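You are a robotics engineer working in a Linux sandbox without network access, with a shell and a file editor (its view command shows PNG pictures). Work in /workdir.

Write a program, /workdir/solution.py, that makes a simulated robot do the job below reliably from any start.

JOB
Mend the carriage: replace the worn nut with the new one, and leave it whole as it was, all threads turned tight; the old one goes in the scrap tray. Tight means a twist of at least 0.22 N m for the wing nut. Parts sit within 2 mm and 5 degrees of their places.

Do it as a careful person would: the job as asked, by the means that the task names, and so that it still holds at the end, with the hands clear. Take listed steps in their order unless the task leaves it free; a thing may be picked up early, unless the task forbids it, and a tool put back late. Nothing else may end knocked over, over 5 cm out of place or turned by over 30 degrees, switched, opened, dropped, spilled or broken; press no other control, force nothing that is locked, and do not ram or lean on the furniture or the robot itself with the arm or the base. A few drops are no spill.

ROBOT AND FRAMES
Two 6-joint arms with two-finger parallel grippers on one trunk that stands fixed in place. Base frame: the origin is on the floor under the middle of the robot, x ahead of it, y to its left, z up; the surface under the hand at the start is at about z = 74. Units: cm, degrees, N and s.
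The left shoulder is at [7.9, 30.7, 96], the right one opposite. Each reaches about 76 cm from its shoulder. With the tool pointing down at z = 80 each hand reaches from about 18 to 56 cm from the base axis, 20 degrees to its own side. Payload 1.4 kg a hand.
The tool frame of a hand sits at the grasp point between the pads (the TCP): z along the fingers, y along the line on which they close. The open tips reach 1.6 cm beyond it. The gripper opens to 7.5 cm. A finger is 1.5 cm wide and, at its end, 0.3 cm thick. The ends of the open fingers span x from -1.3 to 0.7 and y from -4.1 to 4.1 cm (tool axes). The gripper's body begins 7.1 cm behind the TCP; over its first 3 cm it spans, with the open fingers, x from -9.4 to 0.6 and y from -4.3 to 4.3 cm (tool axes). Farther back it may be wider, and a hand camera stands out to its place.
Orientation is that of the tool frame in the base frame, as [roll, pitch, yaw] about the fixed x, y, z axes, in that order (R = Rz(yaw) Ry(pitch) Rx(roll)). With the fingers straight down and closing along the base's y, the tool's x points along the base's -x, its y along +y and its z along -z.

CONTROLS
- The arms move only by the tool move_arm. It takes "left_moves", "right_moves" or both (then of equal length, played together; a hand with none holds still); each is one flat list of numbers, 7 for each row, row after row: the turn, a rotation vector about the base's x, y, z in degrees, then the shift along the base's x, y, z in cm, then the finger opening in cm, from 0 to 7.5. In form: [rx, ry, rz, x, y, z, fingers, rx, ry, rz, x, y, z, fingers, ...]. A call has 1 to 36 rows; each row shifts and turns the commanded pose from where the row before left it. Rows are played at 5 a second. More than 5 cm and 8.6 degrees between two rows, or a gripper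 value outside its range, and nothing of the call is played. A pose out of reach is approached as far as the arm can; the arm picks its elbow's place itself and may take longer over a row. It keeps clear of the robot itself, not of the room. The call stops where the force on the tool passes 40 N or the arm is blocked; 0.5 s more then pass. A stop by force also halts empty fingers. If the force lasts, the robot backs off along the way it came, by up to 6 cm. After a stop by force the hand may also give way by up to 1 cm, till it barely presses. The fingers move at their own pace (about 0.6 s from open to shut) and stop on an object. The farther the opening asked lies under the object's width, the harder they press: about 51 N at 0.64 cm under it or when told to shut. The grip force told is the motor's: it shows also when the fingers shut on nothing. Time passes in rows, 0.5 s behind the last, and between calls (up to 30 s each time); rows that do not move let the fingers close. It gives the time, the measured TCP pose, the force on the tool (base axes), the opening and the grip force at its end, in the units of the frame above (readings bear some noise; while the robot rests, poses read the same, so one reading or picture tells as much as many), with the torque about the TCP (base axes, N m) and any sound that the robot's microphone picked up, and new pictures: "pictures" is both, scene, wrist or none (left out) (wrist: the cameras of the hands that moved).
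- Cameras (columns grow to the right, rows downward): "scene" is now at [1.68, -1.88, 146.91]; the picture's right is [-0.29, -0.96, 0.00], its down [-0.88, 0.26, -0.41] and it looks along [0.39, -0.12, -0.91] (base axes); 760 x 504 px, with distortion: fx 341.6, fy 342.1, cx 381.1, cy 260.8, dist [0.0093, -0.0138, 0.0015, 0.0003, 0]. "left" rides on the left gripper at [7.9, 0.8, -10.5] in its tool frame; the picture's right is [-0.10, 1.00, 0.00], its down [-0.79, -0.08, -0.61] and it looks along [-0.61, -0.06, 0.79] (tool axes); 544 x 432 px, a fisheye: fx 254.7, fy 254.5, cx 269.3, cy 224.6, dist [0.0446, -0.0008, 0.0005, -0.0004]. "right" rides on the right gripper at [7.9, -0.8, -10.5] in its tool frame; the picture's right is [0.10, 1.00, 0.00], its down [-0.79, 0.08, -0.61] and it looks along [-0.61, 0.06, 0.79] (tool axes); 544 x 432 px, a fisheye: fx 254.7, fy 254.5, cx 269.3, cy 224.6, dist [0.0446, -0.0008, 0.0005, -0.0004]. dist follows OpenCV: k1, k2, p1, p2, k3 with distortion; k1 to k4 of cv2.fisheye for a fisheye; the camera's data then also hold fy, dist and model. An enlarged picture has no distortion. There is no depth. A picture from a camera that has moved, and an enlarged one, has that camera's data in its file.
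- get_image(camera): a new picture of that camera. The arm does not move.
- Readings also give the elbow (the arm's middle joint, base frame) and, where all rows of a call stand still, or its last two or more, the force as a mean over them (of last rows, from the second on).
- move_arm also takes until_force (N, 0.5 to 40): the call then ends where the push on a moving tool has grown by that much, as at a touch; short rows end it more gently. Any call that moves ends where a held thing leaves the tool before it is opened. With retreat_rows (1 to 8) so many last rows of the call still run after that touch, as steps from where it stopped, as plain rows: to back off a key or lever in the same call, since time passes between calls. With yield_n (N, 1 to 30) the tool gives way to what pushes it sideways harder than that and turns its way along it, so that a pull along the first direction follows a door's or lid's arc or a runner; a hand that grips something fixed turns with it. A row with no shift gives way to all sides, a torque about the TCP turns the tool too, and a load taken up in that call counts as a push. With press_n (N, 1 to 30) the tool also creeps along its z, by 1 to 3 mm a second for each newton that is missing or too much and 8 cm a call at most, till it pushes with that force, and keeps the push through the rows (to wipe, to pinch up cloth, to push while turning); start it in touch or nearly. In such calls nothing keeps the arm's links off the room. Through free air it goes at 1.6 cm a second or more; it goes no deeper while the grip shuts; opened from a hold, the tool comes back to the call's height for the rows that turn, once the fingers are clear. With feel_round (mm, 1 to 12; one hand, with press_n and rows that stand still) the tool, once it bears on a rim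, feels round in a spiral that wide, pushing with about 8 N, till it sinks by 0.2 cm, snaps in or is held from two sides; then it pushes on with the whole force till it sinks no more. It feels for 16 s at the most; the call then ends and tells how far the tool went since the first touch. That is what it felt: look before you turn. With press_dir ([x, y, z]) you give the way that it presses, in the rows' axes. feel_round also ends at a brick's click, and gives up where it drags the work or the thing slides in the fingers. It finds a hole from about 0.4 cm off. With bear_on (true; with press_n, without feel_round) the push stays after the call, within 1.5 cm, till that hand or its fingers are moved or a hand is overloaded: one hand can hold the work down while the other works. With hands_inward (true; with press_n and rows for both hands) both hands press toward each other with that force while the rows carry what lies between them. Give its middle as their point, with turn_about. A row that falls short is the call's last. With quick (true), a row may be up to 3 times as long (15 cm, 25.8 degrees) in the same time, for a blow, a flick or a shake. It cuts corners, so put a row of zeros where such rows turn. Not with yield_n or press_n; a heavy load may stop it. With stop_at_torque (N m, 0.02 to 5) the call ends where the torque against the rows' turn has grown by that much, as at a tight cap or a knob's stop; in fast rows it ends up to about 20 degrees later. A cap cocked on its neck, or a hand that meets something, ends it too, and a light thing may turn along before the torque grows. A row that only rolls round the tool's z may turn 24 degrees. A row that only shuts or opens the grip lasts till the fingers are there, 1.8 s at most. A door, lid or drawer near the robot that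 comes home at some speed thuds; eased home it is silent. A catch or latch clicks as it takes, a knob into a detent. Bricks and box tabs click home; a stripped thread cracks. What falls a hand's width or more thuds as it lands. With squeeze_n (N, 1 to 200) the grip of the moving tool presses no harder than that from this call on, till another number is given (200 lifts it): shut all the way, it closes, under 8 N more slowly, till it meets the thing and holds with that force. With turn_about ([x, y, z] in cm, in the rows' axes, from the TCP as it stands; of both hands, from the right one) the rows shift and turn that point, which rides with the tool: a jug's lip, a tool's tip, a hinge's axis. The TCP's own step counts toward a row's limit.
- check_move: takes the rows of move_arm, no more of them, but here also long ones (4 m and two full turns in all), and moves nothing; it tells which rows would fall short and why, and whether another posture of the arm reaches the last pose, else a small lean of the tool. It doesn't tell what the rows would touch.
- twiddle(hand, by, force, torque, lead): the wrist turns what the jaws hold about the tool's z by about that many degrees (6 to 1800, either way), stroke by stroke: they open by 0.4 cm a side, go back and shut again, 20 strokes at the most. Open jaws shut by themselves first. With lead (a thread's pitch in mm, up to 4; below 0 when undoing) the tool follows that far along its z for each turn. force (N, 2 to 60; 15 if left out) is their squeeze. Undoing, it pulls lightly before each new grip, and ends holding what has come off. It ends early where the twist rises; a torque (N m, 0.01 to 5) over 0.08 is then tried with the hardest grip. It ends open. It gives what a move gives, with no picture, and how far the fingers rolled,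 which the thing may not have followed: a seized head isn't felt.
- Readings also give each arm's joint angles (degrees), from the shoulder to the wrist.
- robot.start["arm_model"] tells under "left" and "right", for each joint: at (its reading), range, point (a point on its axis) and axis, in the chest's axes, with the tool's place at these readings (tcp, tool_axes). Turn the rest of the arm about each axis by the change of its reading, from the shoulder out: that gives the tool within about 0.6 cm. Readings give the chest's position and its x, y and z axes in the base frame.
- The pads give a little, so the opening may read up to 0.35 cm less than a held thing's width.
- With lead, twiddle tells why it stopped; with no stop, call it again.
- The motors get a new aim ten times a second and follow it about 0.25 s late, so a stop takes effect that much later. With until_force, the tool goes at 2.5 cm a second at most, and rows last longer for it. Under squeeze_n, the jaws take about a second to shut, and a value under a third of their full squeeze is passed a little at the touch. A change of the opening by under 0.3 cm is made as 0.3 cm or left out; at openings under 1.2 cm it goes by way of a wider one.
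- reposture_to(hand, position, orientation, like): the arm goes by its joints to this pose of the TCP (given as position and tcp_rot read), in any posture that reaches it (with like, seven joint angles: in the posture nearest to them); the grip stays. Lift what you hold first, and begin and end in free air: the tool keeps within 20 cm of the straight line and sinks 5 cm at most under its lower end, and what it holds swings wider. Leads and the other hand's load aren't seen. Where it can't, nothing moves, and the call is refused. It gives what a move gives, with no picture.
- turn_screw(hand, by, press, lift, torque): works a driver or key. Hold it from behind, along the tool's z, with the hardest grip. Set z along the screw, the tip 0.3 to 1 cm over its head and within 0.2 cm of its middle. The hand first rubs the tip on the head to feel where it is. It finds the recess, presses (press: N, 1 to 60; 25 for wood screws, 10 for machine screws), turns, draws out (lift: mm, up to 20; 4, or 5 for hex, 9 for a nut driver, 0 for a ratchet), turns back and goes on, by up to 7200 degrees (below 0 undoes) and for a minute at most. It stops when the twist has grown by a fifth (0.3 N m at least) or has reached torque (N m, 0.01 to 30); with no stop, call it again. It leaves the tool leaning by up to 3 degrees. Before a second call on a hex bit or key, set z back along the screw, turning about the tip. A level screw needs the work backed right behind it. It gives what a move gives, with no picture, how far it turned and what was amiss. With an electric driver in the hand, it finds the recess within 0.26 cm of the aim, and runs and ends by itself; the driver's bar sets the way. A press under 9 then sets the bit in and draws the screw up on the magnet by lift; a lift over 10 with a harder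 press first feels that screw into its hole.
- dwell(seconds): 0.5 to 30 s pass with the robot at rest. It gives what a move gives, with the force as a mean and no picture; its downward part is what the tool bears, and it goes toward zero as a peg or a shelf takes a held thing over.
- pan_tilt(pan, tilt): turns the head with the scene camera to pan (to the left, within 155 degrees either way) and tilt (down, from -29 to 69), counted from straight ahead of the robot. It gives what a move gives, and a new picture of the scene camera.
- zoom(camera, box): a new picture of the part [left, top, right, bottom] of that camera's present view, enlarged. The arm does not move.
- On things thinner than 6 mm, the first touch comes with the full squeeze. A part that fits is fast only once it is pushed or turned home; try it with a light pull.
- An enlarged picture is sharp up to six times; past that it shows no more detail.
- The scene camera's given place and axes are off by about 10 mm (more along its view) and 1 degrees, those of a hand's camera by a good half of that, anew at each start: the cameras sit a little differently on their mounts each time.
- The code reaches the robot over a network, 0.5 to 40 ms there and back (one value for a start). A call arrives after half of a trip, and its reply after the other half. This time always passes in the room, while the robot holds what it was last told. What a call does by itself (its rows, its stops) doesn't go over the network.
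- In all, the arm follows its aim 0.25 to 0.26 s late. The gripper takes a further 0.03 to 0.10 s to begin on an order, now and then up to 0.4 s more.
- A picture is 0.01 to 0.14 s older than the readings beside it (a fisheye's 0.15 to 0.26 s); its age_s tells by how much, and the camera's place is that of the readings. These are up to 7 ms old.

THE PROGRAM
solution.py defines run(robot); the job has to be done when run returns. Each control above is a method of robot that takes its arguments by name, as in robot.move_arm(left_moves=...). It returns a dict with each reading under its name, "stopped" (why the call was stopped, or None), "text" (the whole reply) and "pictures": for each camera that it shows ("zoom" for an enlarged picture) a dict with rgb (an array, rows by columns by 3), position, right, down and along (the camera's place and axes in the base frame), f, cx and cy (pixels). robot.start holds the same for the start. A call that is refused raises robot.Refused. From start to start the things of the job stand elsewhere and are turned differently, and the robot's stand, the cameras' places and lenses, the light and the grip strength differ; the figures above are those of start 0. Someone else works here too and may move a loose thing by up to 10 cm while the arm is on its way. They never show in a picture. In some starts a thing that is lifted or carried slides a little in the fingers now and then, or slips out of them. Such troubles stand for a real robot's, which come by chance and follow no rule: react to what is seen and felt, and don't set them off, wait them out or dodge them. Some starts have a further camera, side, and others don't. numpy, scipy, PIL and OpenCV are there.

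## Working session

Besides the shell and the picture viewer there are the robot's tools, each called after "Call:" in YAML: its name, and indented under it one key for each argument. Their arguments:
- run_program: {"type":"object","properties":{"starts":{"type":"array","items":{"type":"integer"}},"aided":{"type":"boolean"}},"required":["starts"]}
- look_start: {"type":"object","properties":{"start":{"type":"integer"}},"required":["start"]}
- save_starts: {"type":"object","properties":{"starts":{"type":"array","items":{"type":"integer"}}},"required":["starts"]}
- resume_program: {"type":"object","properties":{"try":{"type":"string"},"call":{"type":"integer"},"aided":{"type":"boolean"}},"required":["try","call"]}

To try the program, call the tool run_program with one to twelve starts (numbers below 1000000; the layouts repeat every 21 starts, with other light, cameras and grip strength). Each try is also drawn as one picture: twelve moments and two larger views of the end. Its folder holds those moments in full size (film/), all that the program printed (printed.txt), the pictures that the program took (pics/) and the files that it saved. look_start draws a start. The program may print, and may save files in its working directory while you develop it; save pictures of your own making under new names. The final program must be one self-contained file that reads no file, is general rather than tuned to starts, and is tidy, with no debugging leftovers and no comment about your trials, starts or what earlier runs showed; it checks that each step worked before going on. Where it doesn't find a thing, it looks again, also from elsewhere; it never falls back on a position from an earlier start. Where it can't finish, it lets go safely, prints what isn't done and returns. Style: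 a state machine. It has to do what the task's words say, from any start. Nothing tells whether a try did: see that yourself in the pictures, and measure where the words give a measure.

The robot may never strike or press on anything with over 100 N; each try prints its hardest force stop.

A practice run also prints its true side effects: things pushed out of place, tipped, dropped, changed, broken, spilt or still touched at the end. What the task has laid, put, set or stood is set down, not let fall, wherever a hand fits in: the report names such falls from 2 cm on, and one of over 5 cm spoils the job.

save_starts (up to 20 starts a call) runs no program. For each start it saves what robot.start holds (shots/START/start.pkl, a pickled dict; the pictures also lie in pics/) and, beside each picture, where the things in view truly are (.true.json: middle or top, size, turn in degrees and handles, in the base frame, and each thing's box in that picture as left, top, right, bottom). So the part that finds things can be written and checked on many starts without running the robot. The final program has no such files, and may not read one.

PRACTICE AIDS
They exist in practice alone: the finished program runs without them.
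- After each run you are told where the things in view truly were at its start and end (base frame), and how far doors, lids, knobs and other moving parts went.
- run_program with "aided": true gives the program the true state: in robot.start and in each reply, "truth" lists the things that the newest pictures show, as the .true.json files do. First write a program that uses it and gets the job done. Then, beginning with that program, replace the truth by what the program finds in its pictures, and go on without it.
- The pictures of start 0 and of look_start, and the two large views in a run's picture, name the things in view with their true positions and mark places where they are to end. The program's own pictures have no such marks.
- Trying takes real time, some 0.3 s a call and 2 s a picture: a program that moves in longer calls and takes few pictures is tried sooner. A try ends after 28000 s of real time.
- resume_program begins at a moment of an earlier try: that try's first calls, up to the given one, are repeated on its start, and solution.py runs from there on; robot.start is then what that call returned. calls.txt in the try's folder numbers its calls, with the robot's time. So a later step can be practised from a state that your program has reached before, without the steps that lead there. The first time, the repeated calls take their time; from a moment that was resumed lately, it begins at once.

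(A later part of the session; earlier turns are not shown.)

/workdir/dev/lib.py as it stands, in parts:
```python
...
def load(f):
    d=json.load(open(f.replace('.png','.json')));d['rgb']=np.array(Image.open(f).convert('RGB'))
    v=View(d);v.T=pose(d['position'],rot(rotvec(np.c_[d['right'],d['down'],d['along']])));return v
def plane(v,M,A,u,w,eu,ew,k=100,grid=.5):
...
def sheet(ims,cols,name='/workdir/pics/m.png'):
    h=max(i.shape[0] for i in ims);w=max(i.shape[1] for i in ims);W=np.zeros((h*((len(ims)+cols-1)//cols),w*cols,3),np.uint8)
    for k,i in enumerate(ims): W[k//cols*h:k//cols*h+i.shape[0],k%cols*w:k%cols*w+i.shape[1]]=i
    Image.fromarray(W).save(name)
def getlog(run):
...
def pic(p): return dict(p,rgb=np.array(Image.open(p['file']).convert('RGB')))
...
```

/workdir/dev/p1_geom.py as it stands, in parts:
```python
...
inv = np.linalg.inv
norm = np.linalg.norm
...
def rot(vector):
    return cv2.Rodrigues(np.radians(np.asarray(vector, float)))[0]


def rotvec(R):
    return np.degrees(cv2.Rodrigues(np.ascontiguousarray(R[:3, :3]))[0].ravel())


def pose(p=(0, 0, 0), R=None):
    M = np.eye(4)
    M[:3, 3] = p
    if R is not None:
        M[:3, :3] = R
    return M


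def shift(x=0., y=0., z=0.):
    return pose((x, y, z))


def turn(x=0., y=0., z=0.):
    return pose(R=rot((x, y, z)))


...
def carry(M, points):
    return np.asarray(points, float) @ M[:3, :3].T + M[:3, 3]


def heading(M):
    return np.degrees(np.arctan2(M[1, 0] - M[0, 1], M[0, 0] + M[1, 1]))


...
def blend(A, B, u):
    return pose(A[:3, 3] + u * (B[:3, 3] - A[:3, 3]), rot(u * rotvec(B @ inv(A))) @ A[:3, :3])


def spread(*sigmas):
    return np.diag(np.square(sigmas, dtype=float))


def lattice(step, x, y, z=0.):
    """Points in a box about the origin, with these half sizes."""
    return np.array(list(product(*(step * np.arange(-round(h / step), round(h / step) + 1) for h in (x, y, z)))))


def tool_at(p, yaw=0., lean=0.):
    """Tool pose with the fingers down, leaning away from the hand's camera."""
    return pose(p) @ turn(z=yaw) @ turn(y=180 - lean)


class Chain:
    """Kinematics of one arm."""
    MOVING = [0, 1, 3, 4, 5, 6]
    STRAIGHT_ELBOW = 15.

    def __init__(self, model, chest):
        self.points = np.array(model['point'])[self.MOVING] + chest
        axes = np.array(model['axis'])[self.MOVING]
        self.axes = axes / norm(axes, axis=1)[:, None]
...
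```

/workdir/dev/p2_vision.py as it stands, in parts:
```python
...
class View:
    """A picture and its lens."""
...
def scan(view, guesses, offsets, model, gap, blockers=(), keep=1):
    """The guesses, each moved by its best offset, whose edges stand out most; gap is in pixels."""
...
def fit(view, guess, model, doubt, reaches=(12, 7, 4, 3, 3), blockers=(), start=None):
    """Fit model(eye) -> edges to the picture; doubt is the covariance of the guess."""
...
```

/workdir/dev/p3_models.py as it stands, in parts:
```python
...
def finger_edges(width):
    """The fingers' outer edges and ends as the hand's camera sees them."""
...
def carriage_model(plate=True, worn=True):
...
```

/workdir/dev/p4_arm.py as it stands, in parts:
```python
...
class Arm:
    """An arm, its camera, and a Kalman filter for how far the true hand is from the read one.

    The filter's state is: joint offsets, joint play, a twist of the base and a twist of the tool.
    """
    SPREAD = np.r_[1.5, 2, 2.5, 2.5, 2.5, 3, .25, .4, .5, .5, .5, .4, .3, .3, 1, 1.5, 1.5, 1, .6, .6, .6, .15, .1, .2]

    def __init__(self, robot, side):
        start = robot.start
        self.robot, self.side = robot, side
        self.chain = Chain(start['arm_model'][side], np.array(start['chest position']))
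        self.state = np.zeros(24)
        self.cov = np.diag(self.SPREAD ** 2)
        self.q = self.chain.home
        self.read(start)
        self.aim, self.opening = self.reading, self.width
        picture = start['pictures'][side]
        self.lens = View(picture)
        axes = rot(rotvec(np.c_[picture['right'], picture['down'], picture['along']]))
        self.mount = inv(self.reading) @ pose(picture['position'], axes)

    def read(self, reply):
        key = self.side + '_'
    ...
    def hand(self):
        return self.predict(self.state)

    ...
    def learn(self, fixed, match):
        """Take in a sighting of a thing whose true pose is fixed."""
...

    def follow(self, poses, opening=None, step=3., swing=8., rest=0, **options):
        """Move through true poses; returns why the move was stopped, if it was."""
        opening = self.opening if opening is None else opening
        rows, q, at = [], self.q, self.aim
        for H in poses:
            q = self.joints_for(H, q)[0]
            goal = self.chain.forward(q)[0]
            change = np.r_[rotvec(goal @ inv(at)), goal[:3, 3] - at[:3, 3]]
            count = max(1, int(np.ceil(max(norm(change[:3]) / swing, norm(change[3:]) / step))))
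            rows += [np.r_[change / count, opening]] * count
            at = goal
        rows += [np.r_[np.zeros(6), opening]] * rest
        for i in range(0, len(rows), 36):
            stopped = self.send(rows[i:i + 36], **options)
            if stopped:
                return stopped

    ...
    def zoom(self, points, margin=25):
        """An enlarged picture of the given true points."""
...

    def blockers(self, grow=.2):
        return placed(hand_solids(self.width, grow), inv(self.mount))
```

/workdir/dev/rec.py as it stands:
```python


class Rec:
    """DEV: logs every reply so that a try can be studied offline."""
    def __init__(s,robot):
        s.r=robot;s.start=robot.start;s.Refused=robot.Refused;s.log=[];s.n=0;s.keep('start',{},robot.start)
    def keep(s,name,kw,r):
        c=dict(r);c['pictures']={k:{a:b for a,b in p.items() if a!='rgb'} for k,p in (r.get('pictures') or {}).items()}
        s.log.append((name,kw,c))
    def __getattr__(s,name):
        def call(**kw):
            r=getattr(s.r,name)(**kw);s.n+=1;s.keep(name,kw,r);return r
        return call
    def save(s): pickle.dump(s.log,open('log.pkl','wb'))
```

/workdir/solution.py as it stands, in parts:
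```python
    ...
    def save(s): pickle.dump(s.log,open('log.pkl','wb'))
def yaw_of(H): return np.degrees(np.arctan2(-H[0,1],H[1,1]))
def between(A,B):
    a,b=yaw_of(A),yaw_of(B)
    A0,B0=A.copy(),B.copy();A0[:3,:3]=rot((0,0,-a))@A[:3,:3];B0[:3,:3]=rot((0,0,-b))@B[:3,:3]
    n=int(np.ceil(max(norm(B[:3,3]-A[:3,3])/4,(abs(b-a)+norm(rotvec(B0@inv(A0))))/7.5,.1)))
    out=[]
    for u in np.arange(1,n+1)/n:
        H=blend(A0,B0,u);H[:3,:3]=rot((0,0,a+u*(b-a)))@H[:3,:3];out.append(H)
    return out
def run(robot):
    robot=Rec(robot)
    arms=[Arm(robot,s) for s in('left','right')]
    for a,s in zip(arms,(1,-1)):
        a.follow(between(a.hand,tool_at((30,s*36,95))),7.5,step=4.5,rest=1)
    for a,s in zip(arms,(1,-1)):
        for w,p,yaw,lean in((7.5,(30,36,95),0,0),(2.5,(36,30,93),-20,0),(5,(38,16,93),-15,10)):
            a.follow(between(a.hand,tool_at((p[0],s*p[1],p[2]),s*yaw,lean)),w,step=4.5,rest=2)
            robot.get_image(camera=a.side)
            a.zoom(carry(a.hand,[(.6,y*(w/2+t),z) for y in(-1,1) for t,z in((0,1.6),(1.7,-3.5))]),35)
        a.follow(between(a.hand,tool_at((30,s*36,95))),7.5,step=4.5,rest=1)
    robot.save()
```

View /workdir/pics/m.png

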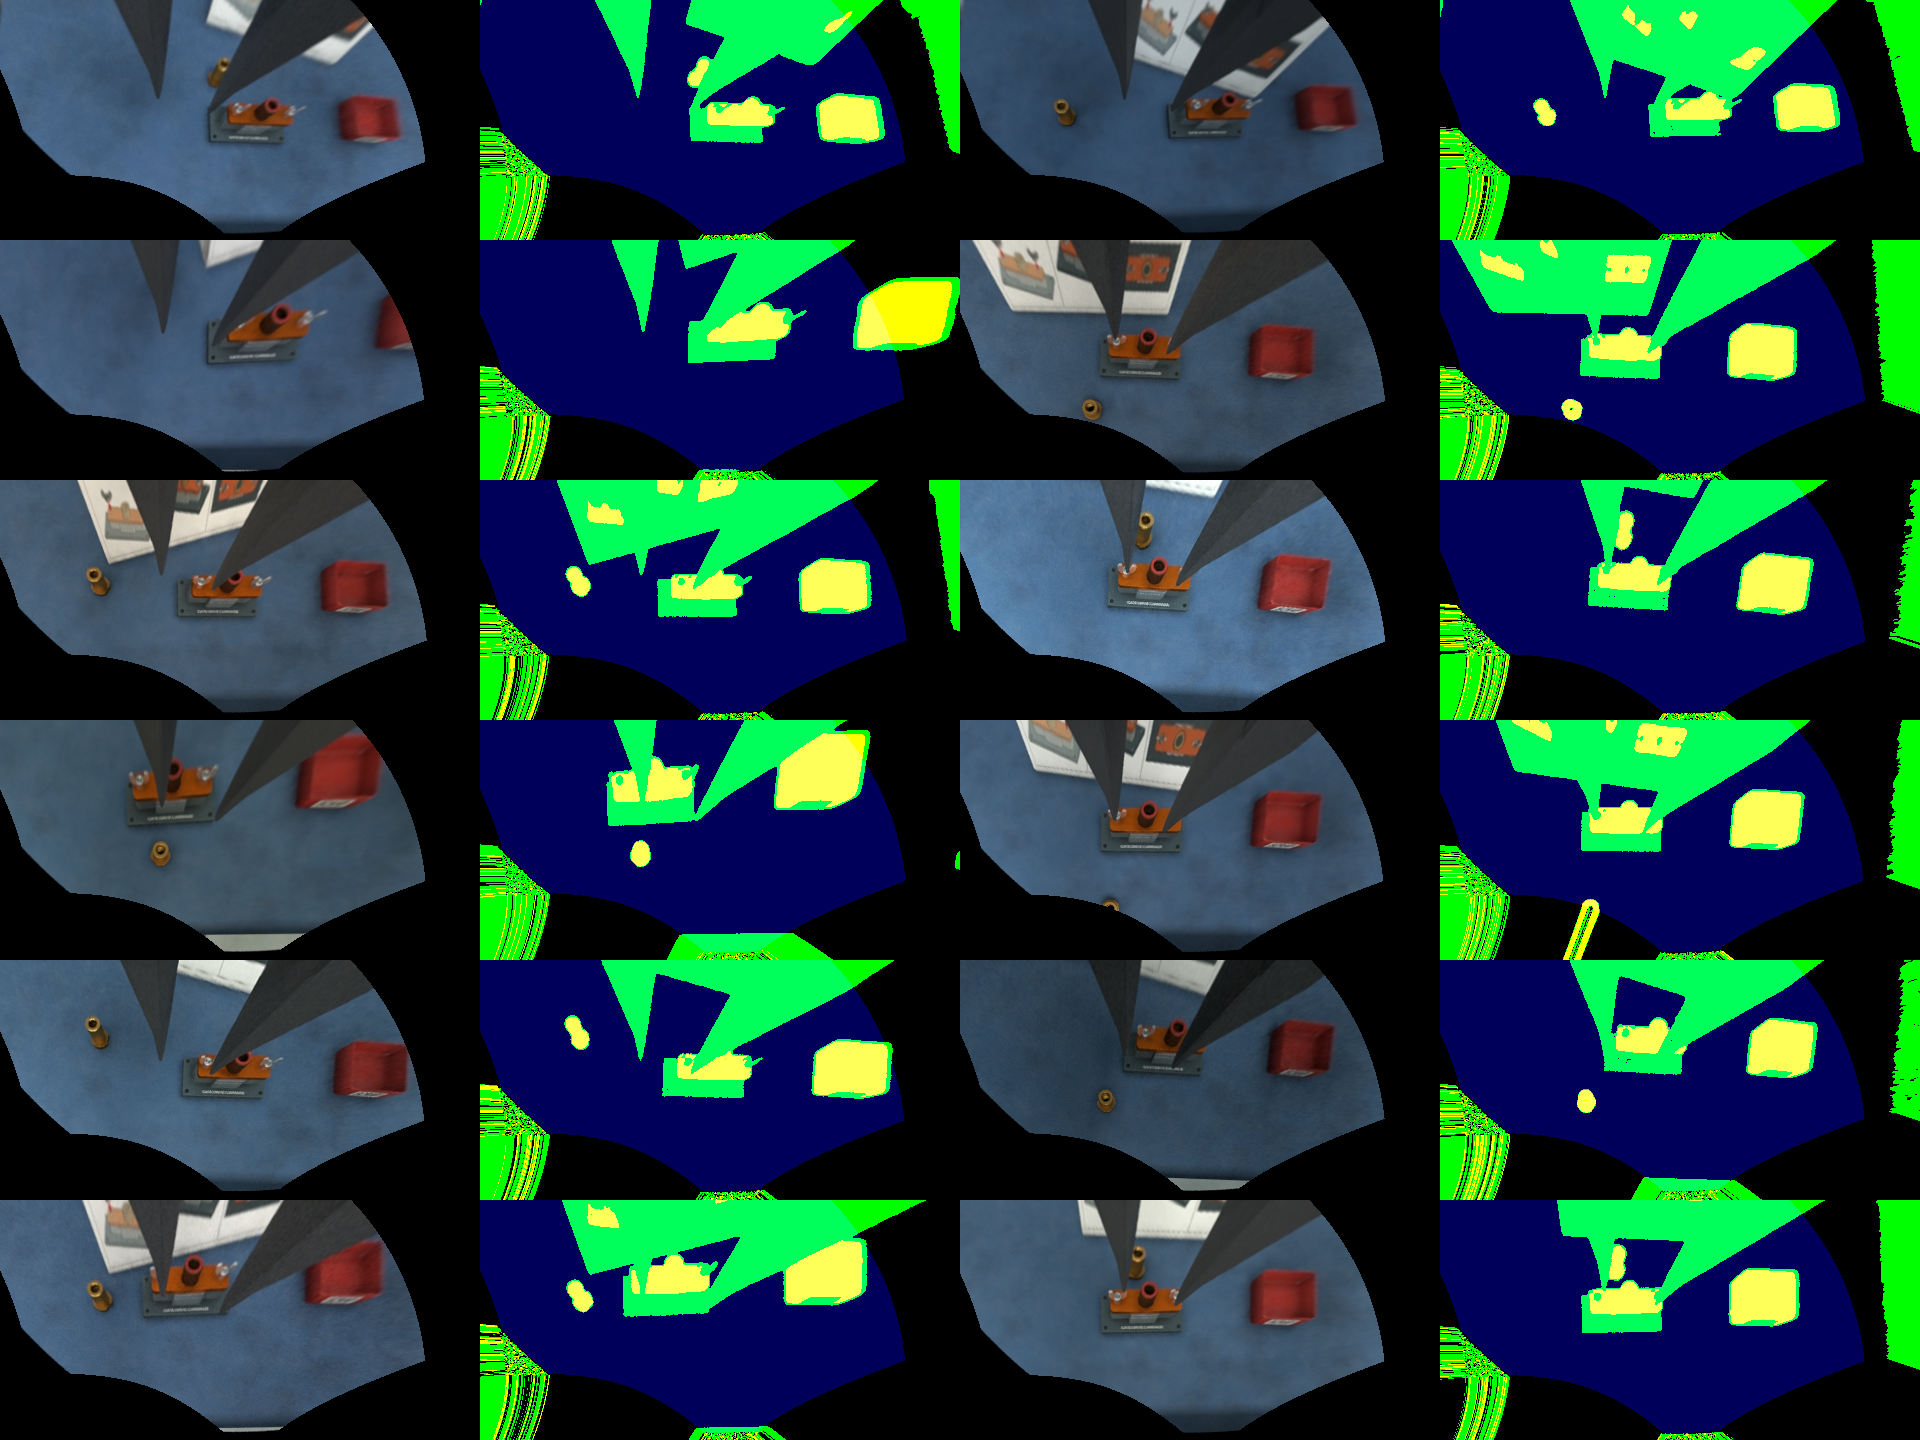

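```bash
cd /workdir/dev; python3 - <<'E'
s=open('p4_arm.py').read()
s=s.replace(".3, .3, 1, 1.5, 1.5, 1, .6",".3, .3, 4, 4, 4, 1, .6")
s=s.replace('''        self.mount = inv(self.reading) @ pose(picture['position'], axes)
''','''        self.mount = inv(self.reading) @ pose(picture['position'], axes)
        self.mount_doubt = spread(.7, .7, .7, .8, .8, .8)
''')
s=s.replace('''    def blockers(''','''    def look(self):
        return View(self.robot.get_image(camera=self.side)['pictures'][self.side])

    def calibrate(self):
        """Find where the camera truly sits from its picture of the fingers."""
        edges = finger_edges(self.width)
        view, guess = self.zoom(carry(self.hand, edges[:, :3]), 35), inv(self.mount)
        starts = scan(view, [guess], lattice(.15, 1.5, 1.5, 2.4), lambda eye: edges, 4)
        match = fit(view, guess, lambda eye: edges, self.mount_doubt, (8, 5, 3, 3), start=starts[0])
        if match.share > .7:
            self.mount, self.mount_doubt = inv(match.M), inv(inv(self.mount_doubt) + match.information)
        return match.share > .7

    def glide(self, goal, opening=None, **options):
        return self.follow(between(self.hand, goal), opening, **options)

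    def blockers(''')
s=s.replace("step=3., swing=8.","step=4.8, swing=8.4")
open('p4_arm.py','w').write(s)
s=open('p1_geom.py').read()
s=s.replace('''class Chain:''','''def yaw_of(H):
    return np.degrees(np.arctan2(-H[0, 1], H[1, 1]))


def flat(M, z):
    """The upright pose at height z that is nearest to M."""
    return shift(M[0, 3], M[1, 3], z) @ turn(z=heading(M))


def spin(H, angle):
    """H turned about the vertical through its own origin."""
    return pose(H[:3, 3], rot((0, 0, angle)) @ H[:3, :3])


def between(A, B, step=4., swing=7.5):
    """Tool poses from A to B; the yaw never passes behind the wrist."""
    a, b = yaw_of(A), yaw_of(B)
    A, B = spin(A, -a), spin(B, -b)
    count = int(max(norm(B[:3, 3] - A[:3, 3]) / step, np.hypot(b - a, norm(rotvec(B @ inv(A)))) / swing)) + 1
    return [spin(blend(A, B, u), a + u * (b - a)) for u in np.arange(1, count + 1) / count]


class Chain:''')
open('p1_geom.py','w').write(s)
E
cat > e10.py <<'E'
def run(robot):
    robot=Rec(robot);out=[]
    T={t['name']:t for t in robot.start['truth'] if 'centre' in t}
    C=shift(*T['keeper plate']['centre'][:2],74);N=np.array(T['new nut']['centre']);model=carriage_model()
    arms=[Arm(robot,s) for s in('left','right')]
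    def see(a,coarse=False):
        v=a.zoom(carry(C,[(x,y,z) for x in (-5,5) for y in (-10.5,10.5) for z in(0,6)]),45 if coarse else 15);g=inv(a.camera)@C
        st=scan(v,[g@turn(z=t) for t in(-6,-3,0,3,6)],lattice(.5,4,4)@g[:3,:3].T,model,6,a.blockers())[0] if coarse else None
        m=fit(v,g,model,spread(3,3,3,2,2,2),(20,12,7,4,3,3) if coarse else (12,7,4,3,3),a.blockers(),st);old=a.hand
        if m.share>.6: a.learn(C,m)
        print(a.side,'see',m.count,round(m.share,2),'jump',a.hand[:3,3]-old[:3,3],rotvec(a.hand@inv(old)))
    def shot(a,tag,pts=None):
        if pts is None: a.look()
        else: a.zoom(pts,10)
        out.append((tag,robot.n,a.camera,[b.hand for b in arms],[b.width for b in arms]))
    for a,s in zip(arms,(1,-1)):
        a.glide(tool_at((30,s*36,95)),7.5)
    for a,s in zip(arms,(1,-1)):
        for k,(w,p,yaw,lean) in enumerate(((7.5,(36,26,96),-15,22),(2.5,(38,10,96),-10,20),(5,(31,30,95),-20,0))):
            a.glide(tool_at((p[0],s*p[1],p[2]),s*yaw,lean),w,rest=2)
            a.calibrate();see(a,k<2);shot(a,'wide')
    l,r=arms
    box=lambda c,h:[np.array(c)+d for d in product((-h,h),repeat=3)]
    t=T['scrap tray']['centre']
    for yaw,lean,d in((0,20,(-3,0,10)),(60,20,(-3,0,12))):
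        r.glide(tool_at(np.add(t,d),yaw,lean),7.5,rest=1);see(r);shot(r,'tray',box(t,7))
    r.glide(tool_at((30,-36,95)))
    for yaw,lean,d in((0,0,(5,0,12)),(0,20,(0,0,8)),(-45,20,(0,0,7)),(45,20,(0,0,7)),(0,35,(-1,0,4)),(0,20,(0,0,5))):
        l.glide(tool_at(N+d,yaw,lean),7.5,rest=1);see(l);shot(l,'nut',box(N,2.6))
    l.glide(tool_at(N+[0,0,14],0,20))
    S=C[:3,3]+[0,6.4,5.9]
    for yaw,lean,d in((0,20,(0,0,5)),(0,20,(0,0,2)),(-45,20,(0,0,2)),(-90,20,(0,0,2)),(45,20,(0,0,2)),(0,40,(0,0,2.5)),(0,10,(0,0,3))):
        l.glide(tool_at(S+d,yaw,lean),7.5,rest=1);see(l);shot(l,'wing',box(S,2))
    l.glide(tool_at(S+[0,0,12],0,20))
    l.glide(tool_at((36,14,94),-90,45),rest=1)
    r.glide(tool_at((36,-14,86),0,0),7.5,rest=1);see(r);shot(l,'hand')
    r.glide(tool_at((36,-14,86),90,0),7.5,rest=1);shot(l,'hand')
    r.glide(tool_at((36,-14,86),90,0),2,rest=2);shot(l,'hand')
    pickle.dump((out,C,T),open('out.pkl','wb'));robot.save()
E
cat p1_geom.py p2_vision.py p3_models.py p4_arm.py dbg.py rec.py e10.py > ../solution.py
```

```text
(no output)
```

Call:
run_program:
  starts: [9,4]
  aided: true

```text
start 9: the program ran to its end; ended at 65 s after 82 calls; force stops 0; side effects: none; picture: runs/013_start9/film.png
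truly, at the start (base frame, cm): new nut middle [40.8, 19.6, 76.0], turned 40.0 degrees; keeper plate middle [53.5, 17.0, 78.4], turned -90.0 degrees; wing nut middle [53.5, 23.4, 79.9], turned -90.0 degrees; wing nut middle [53.5, 10.6, 79.9], turned -90.0 degrees; worn nut middle [53.5, 17.0, 79.2], turned -90.0 degrees; scrap tray top [56.0, -19.0, 74.4], turned -93.0 degrees; scrap tray middle [56.0, -19.0, 75.4], turned -93.0 degrees
truly, at the end (base frame, cm): new nut middle [40.8, 19.6, 76.0], turned 40.0 degrees; keeper plate middle [53.5, 17.0, 78.4], turned -90.0 degrees; wing nut middle [53.5, 23.4, 79.9], turned -90.0 degrees; wing nut middle [53.5, 10.6, 79.9], turned -90.0 degrees; worn nut middle [53.5, 17.0, 79.2], turned -90.0 degrees; scrap tray top [56.0, -19.0, 74.4], turned -93.0 degrees; scrap tray middle [56.0, -19.0, 75.4], turned -93.0 degrees
left see 157 0.94 jump [-0.08  0.34 -0.59] [ 1.48  4.24 -1.22]
left see 192 0.91 jump [0.2  0.27 0.01] [ 0.76  0.33 -0.25]
left see 99 1.0 jump [ 0.13 -0.15 -0.01] [-0.34 -0.24  0.13]
right see 106 0.58 jump [0. 0. 0.] [0. 0. 0.]
right see 169 0.92 jump [ 0.06 -0.35 -0.02] [-1.06  0.76  1.18]
right see 44 1.0 jump [-0.02  0.11  0.13] [ 0.46 -0.32 -0.02]
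right see 72 1.0 jump [-0.18 -0.03 -0.08] [-0.09  0.11 -0.19]
right see 39 1.0 jump [ 0.   -0.02 -0.03] [-0.21  0.02  0.13]
left see 165 0.99 jump [0.07 0.17 0.08] [ 0.11 -0.07  0.04]
left see 147 0.99 jump [ 0.2  -0.02 -0.09] [-0.11  0.49 -0.14]
left see 114 0.99 jump [-0.03 -0.02 -0.03] [0.28 0.19 0.01]
left see 149 0.94 jump [0.01 0.   0.07] [ 0.2   0.01 -0.11]
left see 85 0.59 jump [0. 0. 0.] [0. 0. 0.]
left see 88 0.92 jump [-0.02 -0.02  0.02] [ 0.09  0.24 -0.3 ]
left see 187 0.94 jump [-0.1  -0.19 -0.08] [-0.14  0.08 -0.06]
left see 189 1.0 jump [-0.02  0.03  0.01] [-0.01  0.    0.03]
left see 146 1.0 jump [-0.07 -0.02 -0.01] [0.1  0.12 0.04]
left see 294 1.0 jump [-0.09  0.17 -0.03] [0.34 0.53 0.06]
left see 150 0.96 jump [-0.04 -0.07 -0.03] [-0.18 -0.1  -0.14]
left see 184 0.94 jump [-0.06 -0.14 -0.1 ] [0.03 0.22 0.01]
left see 175 0.92 jump [-0.05 -0.09 -0.04] [-0.04  0.01 -0.1 ]
right see 96 0.66 jump [ 0.69 -0.02  0.19] [-0.47 -0.4   0.64]

start 4: the program ran to its end; ended at 64 s after 82 calls; force stops 0; side effects: none; picture: runs/013_start4/film.png
truly, at the start (base frame, cm): new nut middle [34.4, 23.9, 76.0], turned -9.0 degrees; keeper plate middle [48.5, 12.0, 78.4], turned -90.0 degrees; wing nut middle [48.5, 18.4, 79.9], turned -90.0 degrees; wing nut middle [48.5, 5.6, 79.9], turned -90.0 degrees; worn nut middle [48.5, 12.0, 79.2], turned -90.0 degrees; scrap tray top [51.0, -24.0, 74.4], turned -93.0 degrees; scrap tray middle [51.0, -24.0, 75.4], turned -93.0 degrees
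truly, at the end (base frame, cm): new nut middle [34.4, 23.9, 76.0], turned -9.0 degrees; keeper plate middle [48.5, 12.0, 78.4], turned -90.0 degrees; wing nut middle [48.5, 18.4, 79.9], turned -90.0 degrees; wing nut middle [48.5, 5.6, 79.9], turned -90.0 degrees; worn nut middle [48.5, 12.0, 79.2], turned -90.0 degrees; scrap tray top [51.0, -24.0, 74.4], turned -93.0 degrees; scrap tray middle [51.0, -24.0, 75.4], turned -93.0 degrees; leaflet middle [70.8, 26.0, 87.3], turned -89.0 degrees
left see 165 0.92 jump [-0.04 -0.    0.37] [-0.21 -1.49  1.89]
left see 180 0.91 jump [-0.27 -0.05 -0.1 ] [ 0.13 -0.07 -0.05]
left see 57 1.0 jump [ 0.13 -0.04  0.06] [ 0.05 -0.3  -0.14]
right see 171 0.93 jump [-0.   -0.13  0.13] [-1.3   0.2  -1.21]
right see 169 0.92 jump [-0.3   0.06 -0.03] [-0.06 -0.31 -0.03]
right see 80 1.0 jump [ 0.05 -0.03  0.09] [-0.06 -0.18 -0.16]
right see 82 1.0 jump [-0.02  0.07 -0.06] [-0.02  0.17 -0.19]
right see 33 0.97 jump [-0.03 -0.01 -0.04] [-0.13  0.09  0.09]
left see 99 1.0 jump [-0.01  0.06 -0.03] [0.22 0.07 0.1 ]
left see 94 1.0 jump [-0.18  0.05  0.12] [-0.16  0.02  0.08]
left see 88 1.0 jump [-0.06  0.    0.09] [0.27 0.39 0.07]
left see 186 0.93 jump [ 0.08  0.01 -0.  ] [-0.29  0.16 -0.01]
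left see 70 0.78 jump [-0.08 -0.04 -0.03] [ 0.07 -0.   -0.2 ]
left see 81 0.99 jump [ 0.04 -0.06 -0.01] [-0.02 -0.02  0.  ]
left see 192 0.98 jump [-0.    0.05 -0.14] [ 0.01  0.03 -0.05]
left see 184 1.0 jump [ 0.03 -0.01  0.01] [-0.03 -0.01  0.02]
left see 136 1.0 jump [-0.07 -0.1  -0.06] [ 0.11  0.04 -0.13]
left see 303 0.99 jump [0.06 0.04 0.  ] [ 0.14  0.11 -0.06]
left see 150 0.99 jump [ 0.02 -0.02 -0.09] [-0.12 -0.02 -0.11]
left see 188 0.97 jump [-0.09 -0.13 -0.1 ] [-0.03  0.29 -0.2 ]
left see 170 0.92 jump [ 0.06 -0.07 -0.02] [-0.03 -0.19 -0.13]
right see 147 0.99 jump [ 0.2   0.   -0.06] [ 0.04 -0.07 -0.07]
```

```bash
cd /workdir; cat runs/013_start*/printed.txt
```

```text
left see 165 0.92 jump [-0.04 -0.    0.37] [-0.21 -1.49  1.89]
left see 180 0.91 jump [-0.27 -0.05 -0.1 ] [ 0.13 -0.07 -0.05]
left see 57 1.0 jump [ 0.13 -0.04  0.06] [ 0.05 -0.3  -0.14]
right see 171 0.93 jump [-0.   -0.13  0.13] [-1.3   0.2  -1.21]
right see 169 0.92 jump [-0.3   0.06 -0.03] [-0.06 -0.31 -0.03]
right see 80 1.0 jump [ 0.05 -0.03  0.09] [-0.06 -0.18 -0.16]
right see 82 1.0 jump [-0.02  0.07 -0.06] [-0.02  0.17 -0.19]
right see 33 0.97 jump [-0.03 -0.01 -0.04] [-0.13  0.09  0.09]
left see 99 1.0 jump [-0.01  0.06 -0.03] [0.22 0.07 0.1 ]
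left see 94 1.0 jump [-0.18  0.05  0.12] [-0.16  0.02  0.08]
left see 88 1.0 jump [-0.06  0.    0.09] [0.27 0.39 0.07]
left see 186 0.93 jump [ 0.08  0.01 -0.  ] [-0.29  0.16 -0.01]
left see 70 0.78 jump [-0.08 -0.04 -0.03] [ 0.07 -0.   -0.2 ]
left see 81 0.99 jump [ 0.04 -0.06 -0.01] [-0.02 -0.02  0.  ]
left see 192 0.98 jump [-0.    0.05 -0.14] [ 0.01  0.03 -0.05]
left see 184 1.0 jump [ 0.03 -0.01  0.01] [-0.03 -0.01  0.02]
left see 136 1.0 jump [-0.07 -0.1  -0.06] [ 0.11  0.04 -0.13]
left see 303 0.99 jump [0.06 0.04 0.  ] [ 0.14  0.11 -0.06]
left see 150 0.99 jump [ 0.02 -0.02 -0.09] [-0.12 -0.02 -0.11]
left see 188 0.97 jump [-0.09 -0.13 -0.1 ] [-0.03  0.29 -0.2 ]
left see 170 0.92 jump [ 0.06 -0.07 -0.02] [-0.03 -0.19 -0.13]
right see 147 0.99 jump [ 0.2   0.   -0.06] [ 0.04 -0.07 -0.07]
left see 157 0.94 jump [-0.08  0.34 -0.59] [ 1.48  4.24 -1.22]
left see 192 0.91 jump [0.2  0.27 0.01] [ 0.76  0.33 -0.25]
left see 99 1.0 jump [ 0.13 -0.15 -0.01] [-0.34 -0.24  0.13]
right see 106 0.58 jump [0. 0. 0.] [0. 0. 0.]
right see 169 0.92 jump [ 0.06 -0.35 -0.02] [-1.06  0.76  1.18]
right see 44 1.0 jump [-0.02  0.11  0.13] [ 0.46 -0.32 -0.02]
right see 72 1.0 jump [-0.18 -0.03 -0.08] [-0.09  0.11 -0.19]
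right see 39 1.0 jump [ 0.   -0.02 -0.03] [-0.21  0.02  0.13]
left see 165 0.99 jump [0.07 0.17 0.08] [ 0.11 -0.07  0.04]
left see 147 0.99 jump [ 0.2  -0.02 -0.09] [-0.11  0.49 -0.14]
left see 114 0.99 jump [-0.03 -0.02 -0.03] [0.28 0.19 0.01]
left see 149 0.94 jump [0.01 0.   0.07] [ 0.2   0.01 -0.11]
left see 85 0.59 jump [0. 0. 0.] [0. 0. 0.]
left see 88 0.92 jump [-0.02 -0.02  0.02] [ 0.09  0.24 -0.3 ]
left see 187 0.94 jump [-0.1  -0.19 -0.08] [-0.14  0.08 -0.06]
left see 189 1.0 jump [-0.02  0.03  0.01] [-0.01  0.    0.03]
left see 146 1.0 jump [-0.07 -0.02 -0.01] [0.1  0.12 0.04]
left see 294 1.0 jump [-0.09  0.17 -0.03] [0.34 0.53 0.06]
left see 150 0.96 jump [-0.04 -0.07 -0.03] [-0.18 -0.1  -0.14]
left see 184 0.94 jump [-0.06 -0.14 -0.1 ] [0.03 0.22 0.01]
left see 175 0.92 jump [-0.05 -0.09 -0.04] [-0.04  0.01 -0.1 ]
right see 96 0.66 jump [ 0.69 -0.02  0.19] [-0.47 -0.4   0.64]
```

```bash
cd /workdir/dev; cat > v3.py <<'E'
from lib import *
def shots(run,tag):
    log=getlog(run);out,C,T=pickle.load(open(f'/workdir/runs/{run}/out.pkl','rb'))
    return [(View(pic(list(log[n][2]['pictures'].values())[0])),cam,hands,ws) for t,n,cam,hands,ws in out if t==tag],C,T
if __name__=='__main__':
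    ims=[]
    for tag in('nut','wing','tray','hand'):
        ims+=[cv2.resize(v.rgb.astype(np.uint8),None,fx=.7,fy=.7,interpolation=cv2.INTER_AREA) for v,*_ in shots('013_start4',tag)[0]]
    sheet(ims,5)
E
python3 v3.py
```

```text
(no output)
```

View /workdir/pics/m.png

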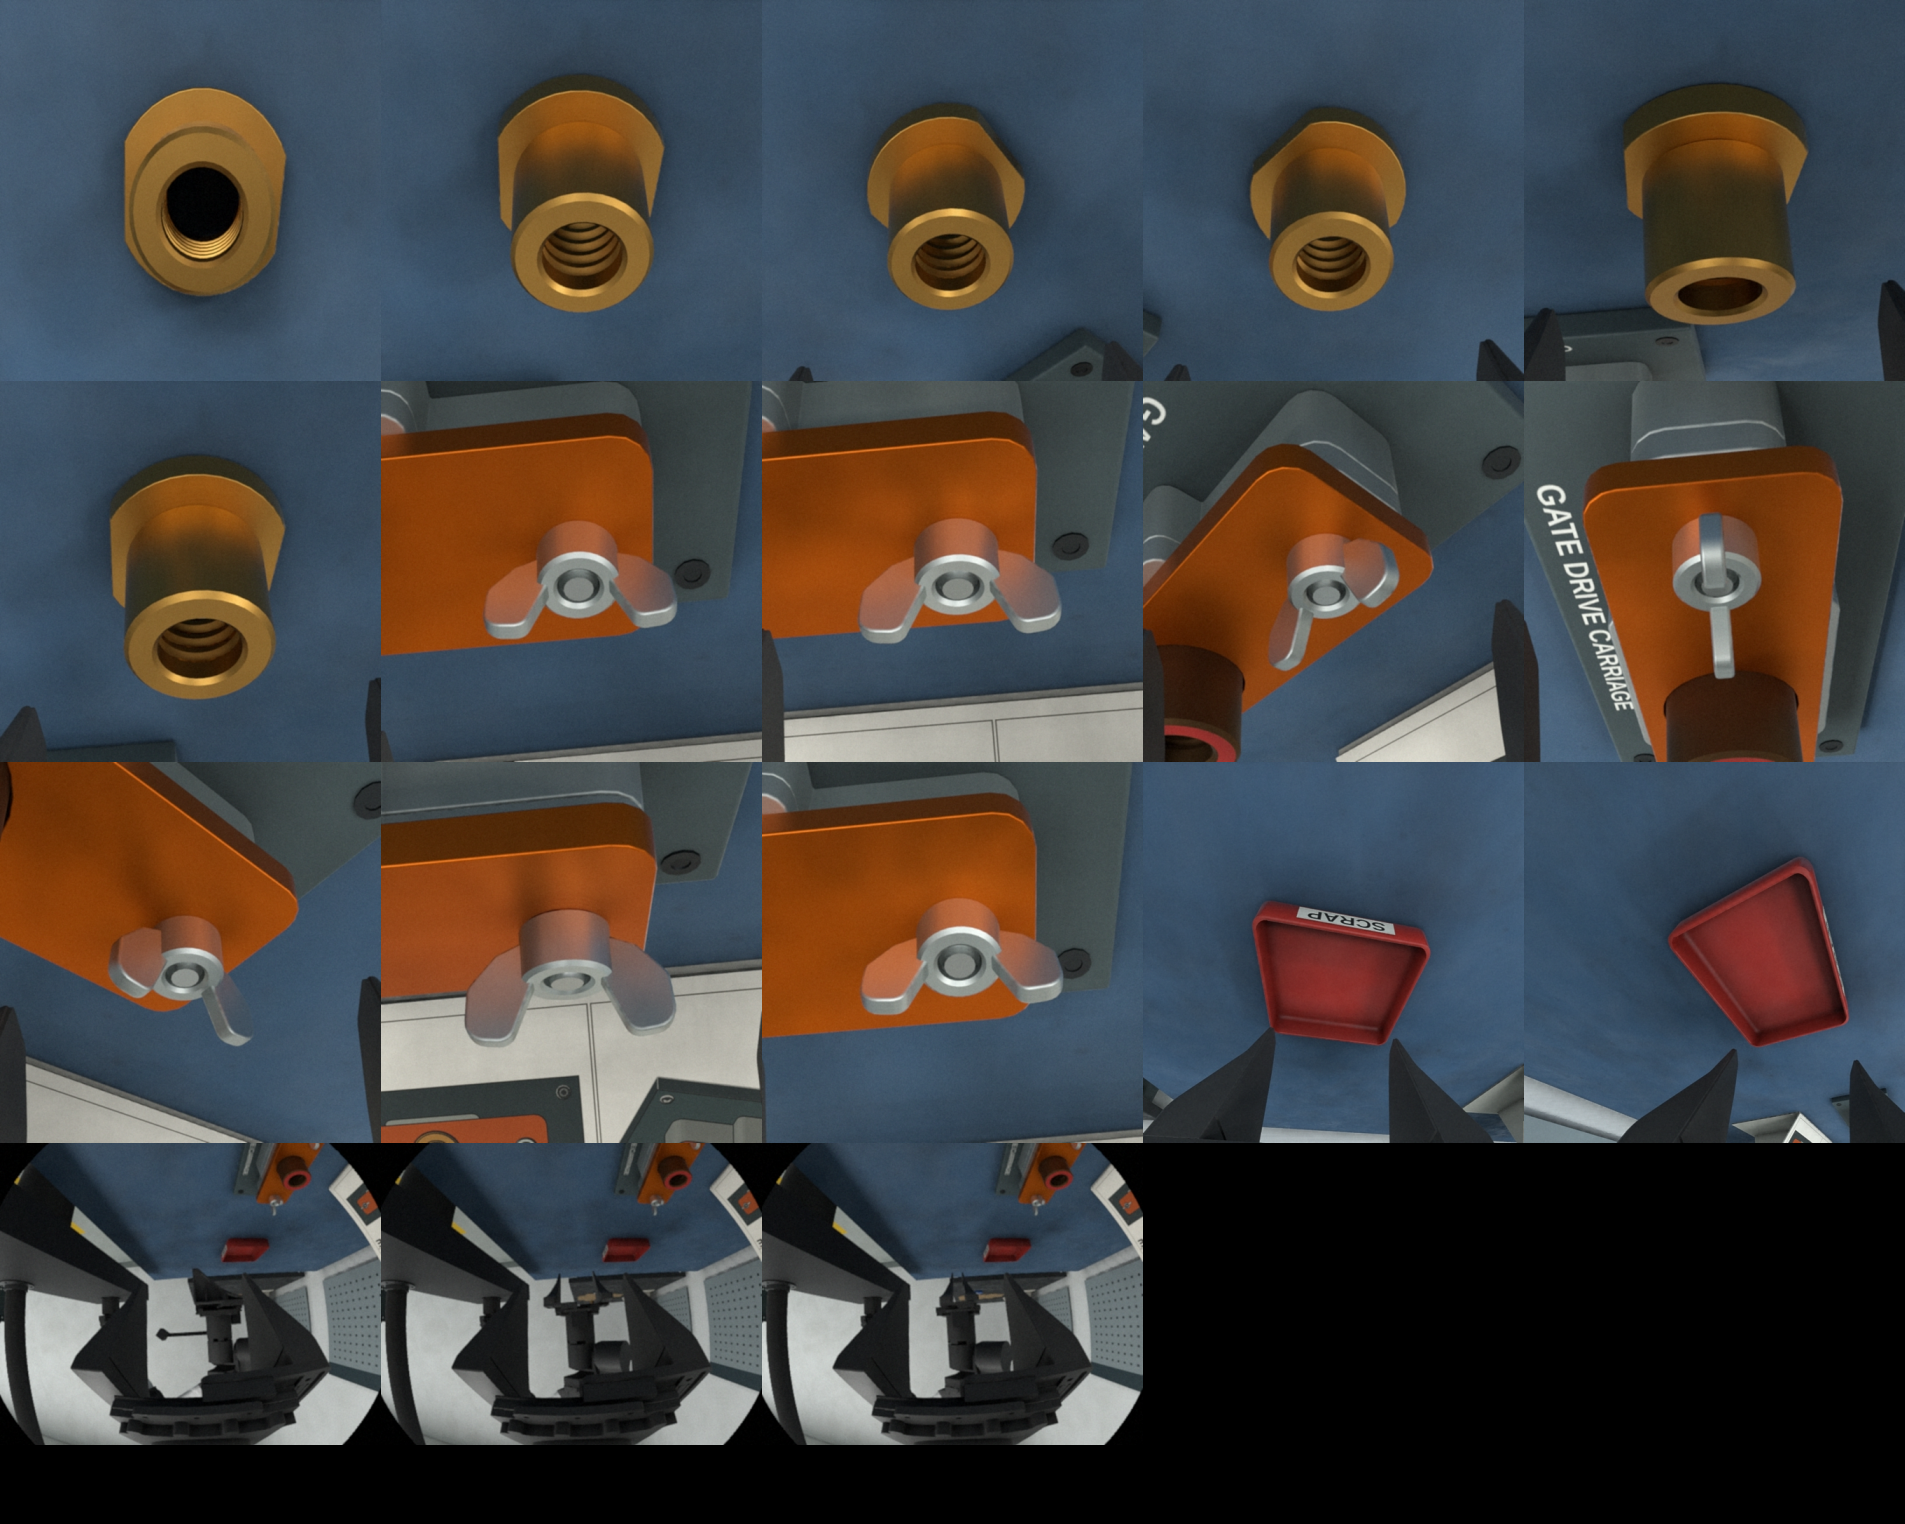

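```bash
cd /workdir/dev; cat > v4.py <<'E'
from v3 import *
S,C,T=shots('013_start4','hand');ims=[]
for (v,cam,hands,ws),(u,A) in zip(S,(((1,0,0),(0,0,0)),((0,1,0),(0,0,0)),((0,1,0),(0,0,0)))):
    M=inv(cam)@hands[1]
    im=plane(v,M,A,u,(0,0,-1),(-12,12),(-3,24),k=22,grid=2);ims.append(np.clip(im*1.6,0,255).astype(np.uint8))
sheet(ims,3)
E
python3 v4.py
```

```text
(no output)
```

View /workdir/pics/m.png

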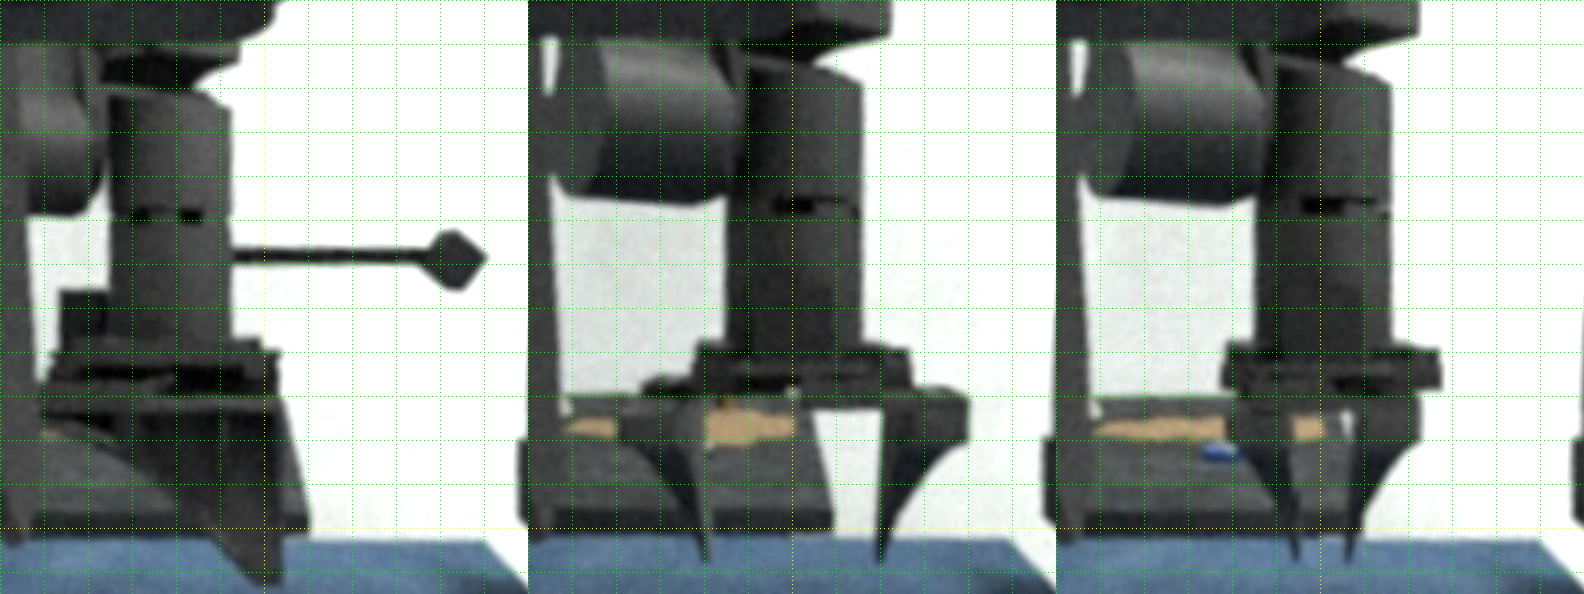

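```bash
cd /workdir/dev; cat > v5.py <<'E'
from v3 import *
S,C,T=shots('013_start4','nut');ims=[]
N=shift(*T['new nut']['centre'][:2],74)@turn(z=T['new nut']['yaw'])
for k,z in((0,.8),(0,4),(5,.8),(5,4)):
    v,cam,*_=S[k];ims.append(plane(v,inv(cam)@N,(0,0,z),(1,0,0),(0,1,0),(-3,3),(-3,3),k=80))
for k in(4,5):
    v,cam,*_=S[k];ims.append(plane(v,inv(cam)@N,(0,0,0),(0,-1,0),(0,0,1),(-3,3),(-1,5),k=80))
S,C,T=shots('013_start4','wing')
W=C@shift(0,6.4,4.8)
for k in(5,1):
    v,cam,*_=S[k];ims.append(plane(v,inv(cam)@W,(-.2,0,0),(0,-1,0),(0,0,1),(-2.4,2.4),(-1.5,3.3),k=100))
sheet(ims,4)
E
python3 v5.py
```

```text
(no output)
```

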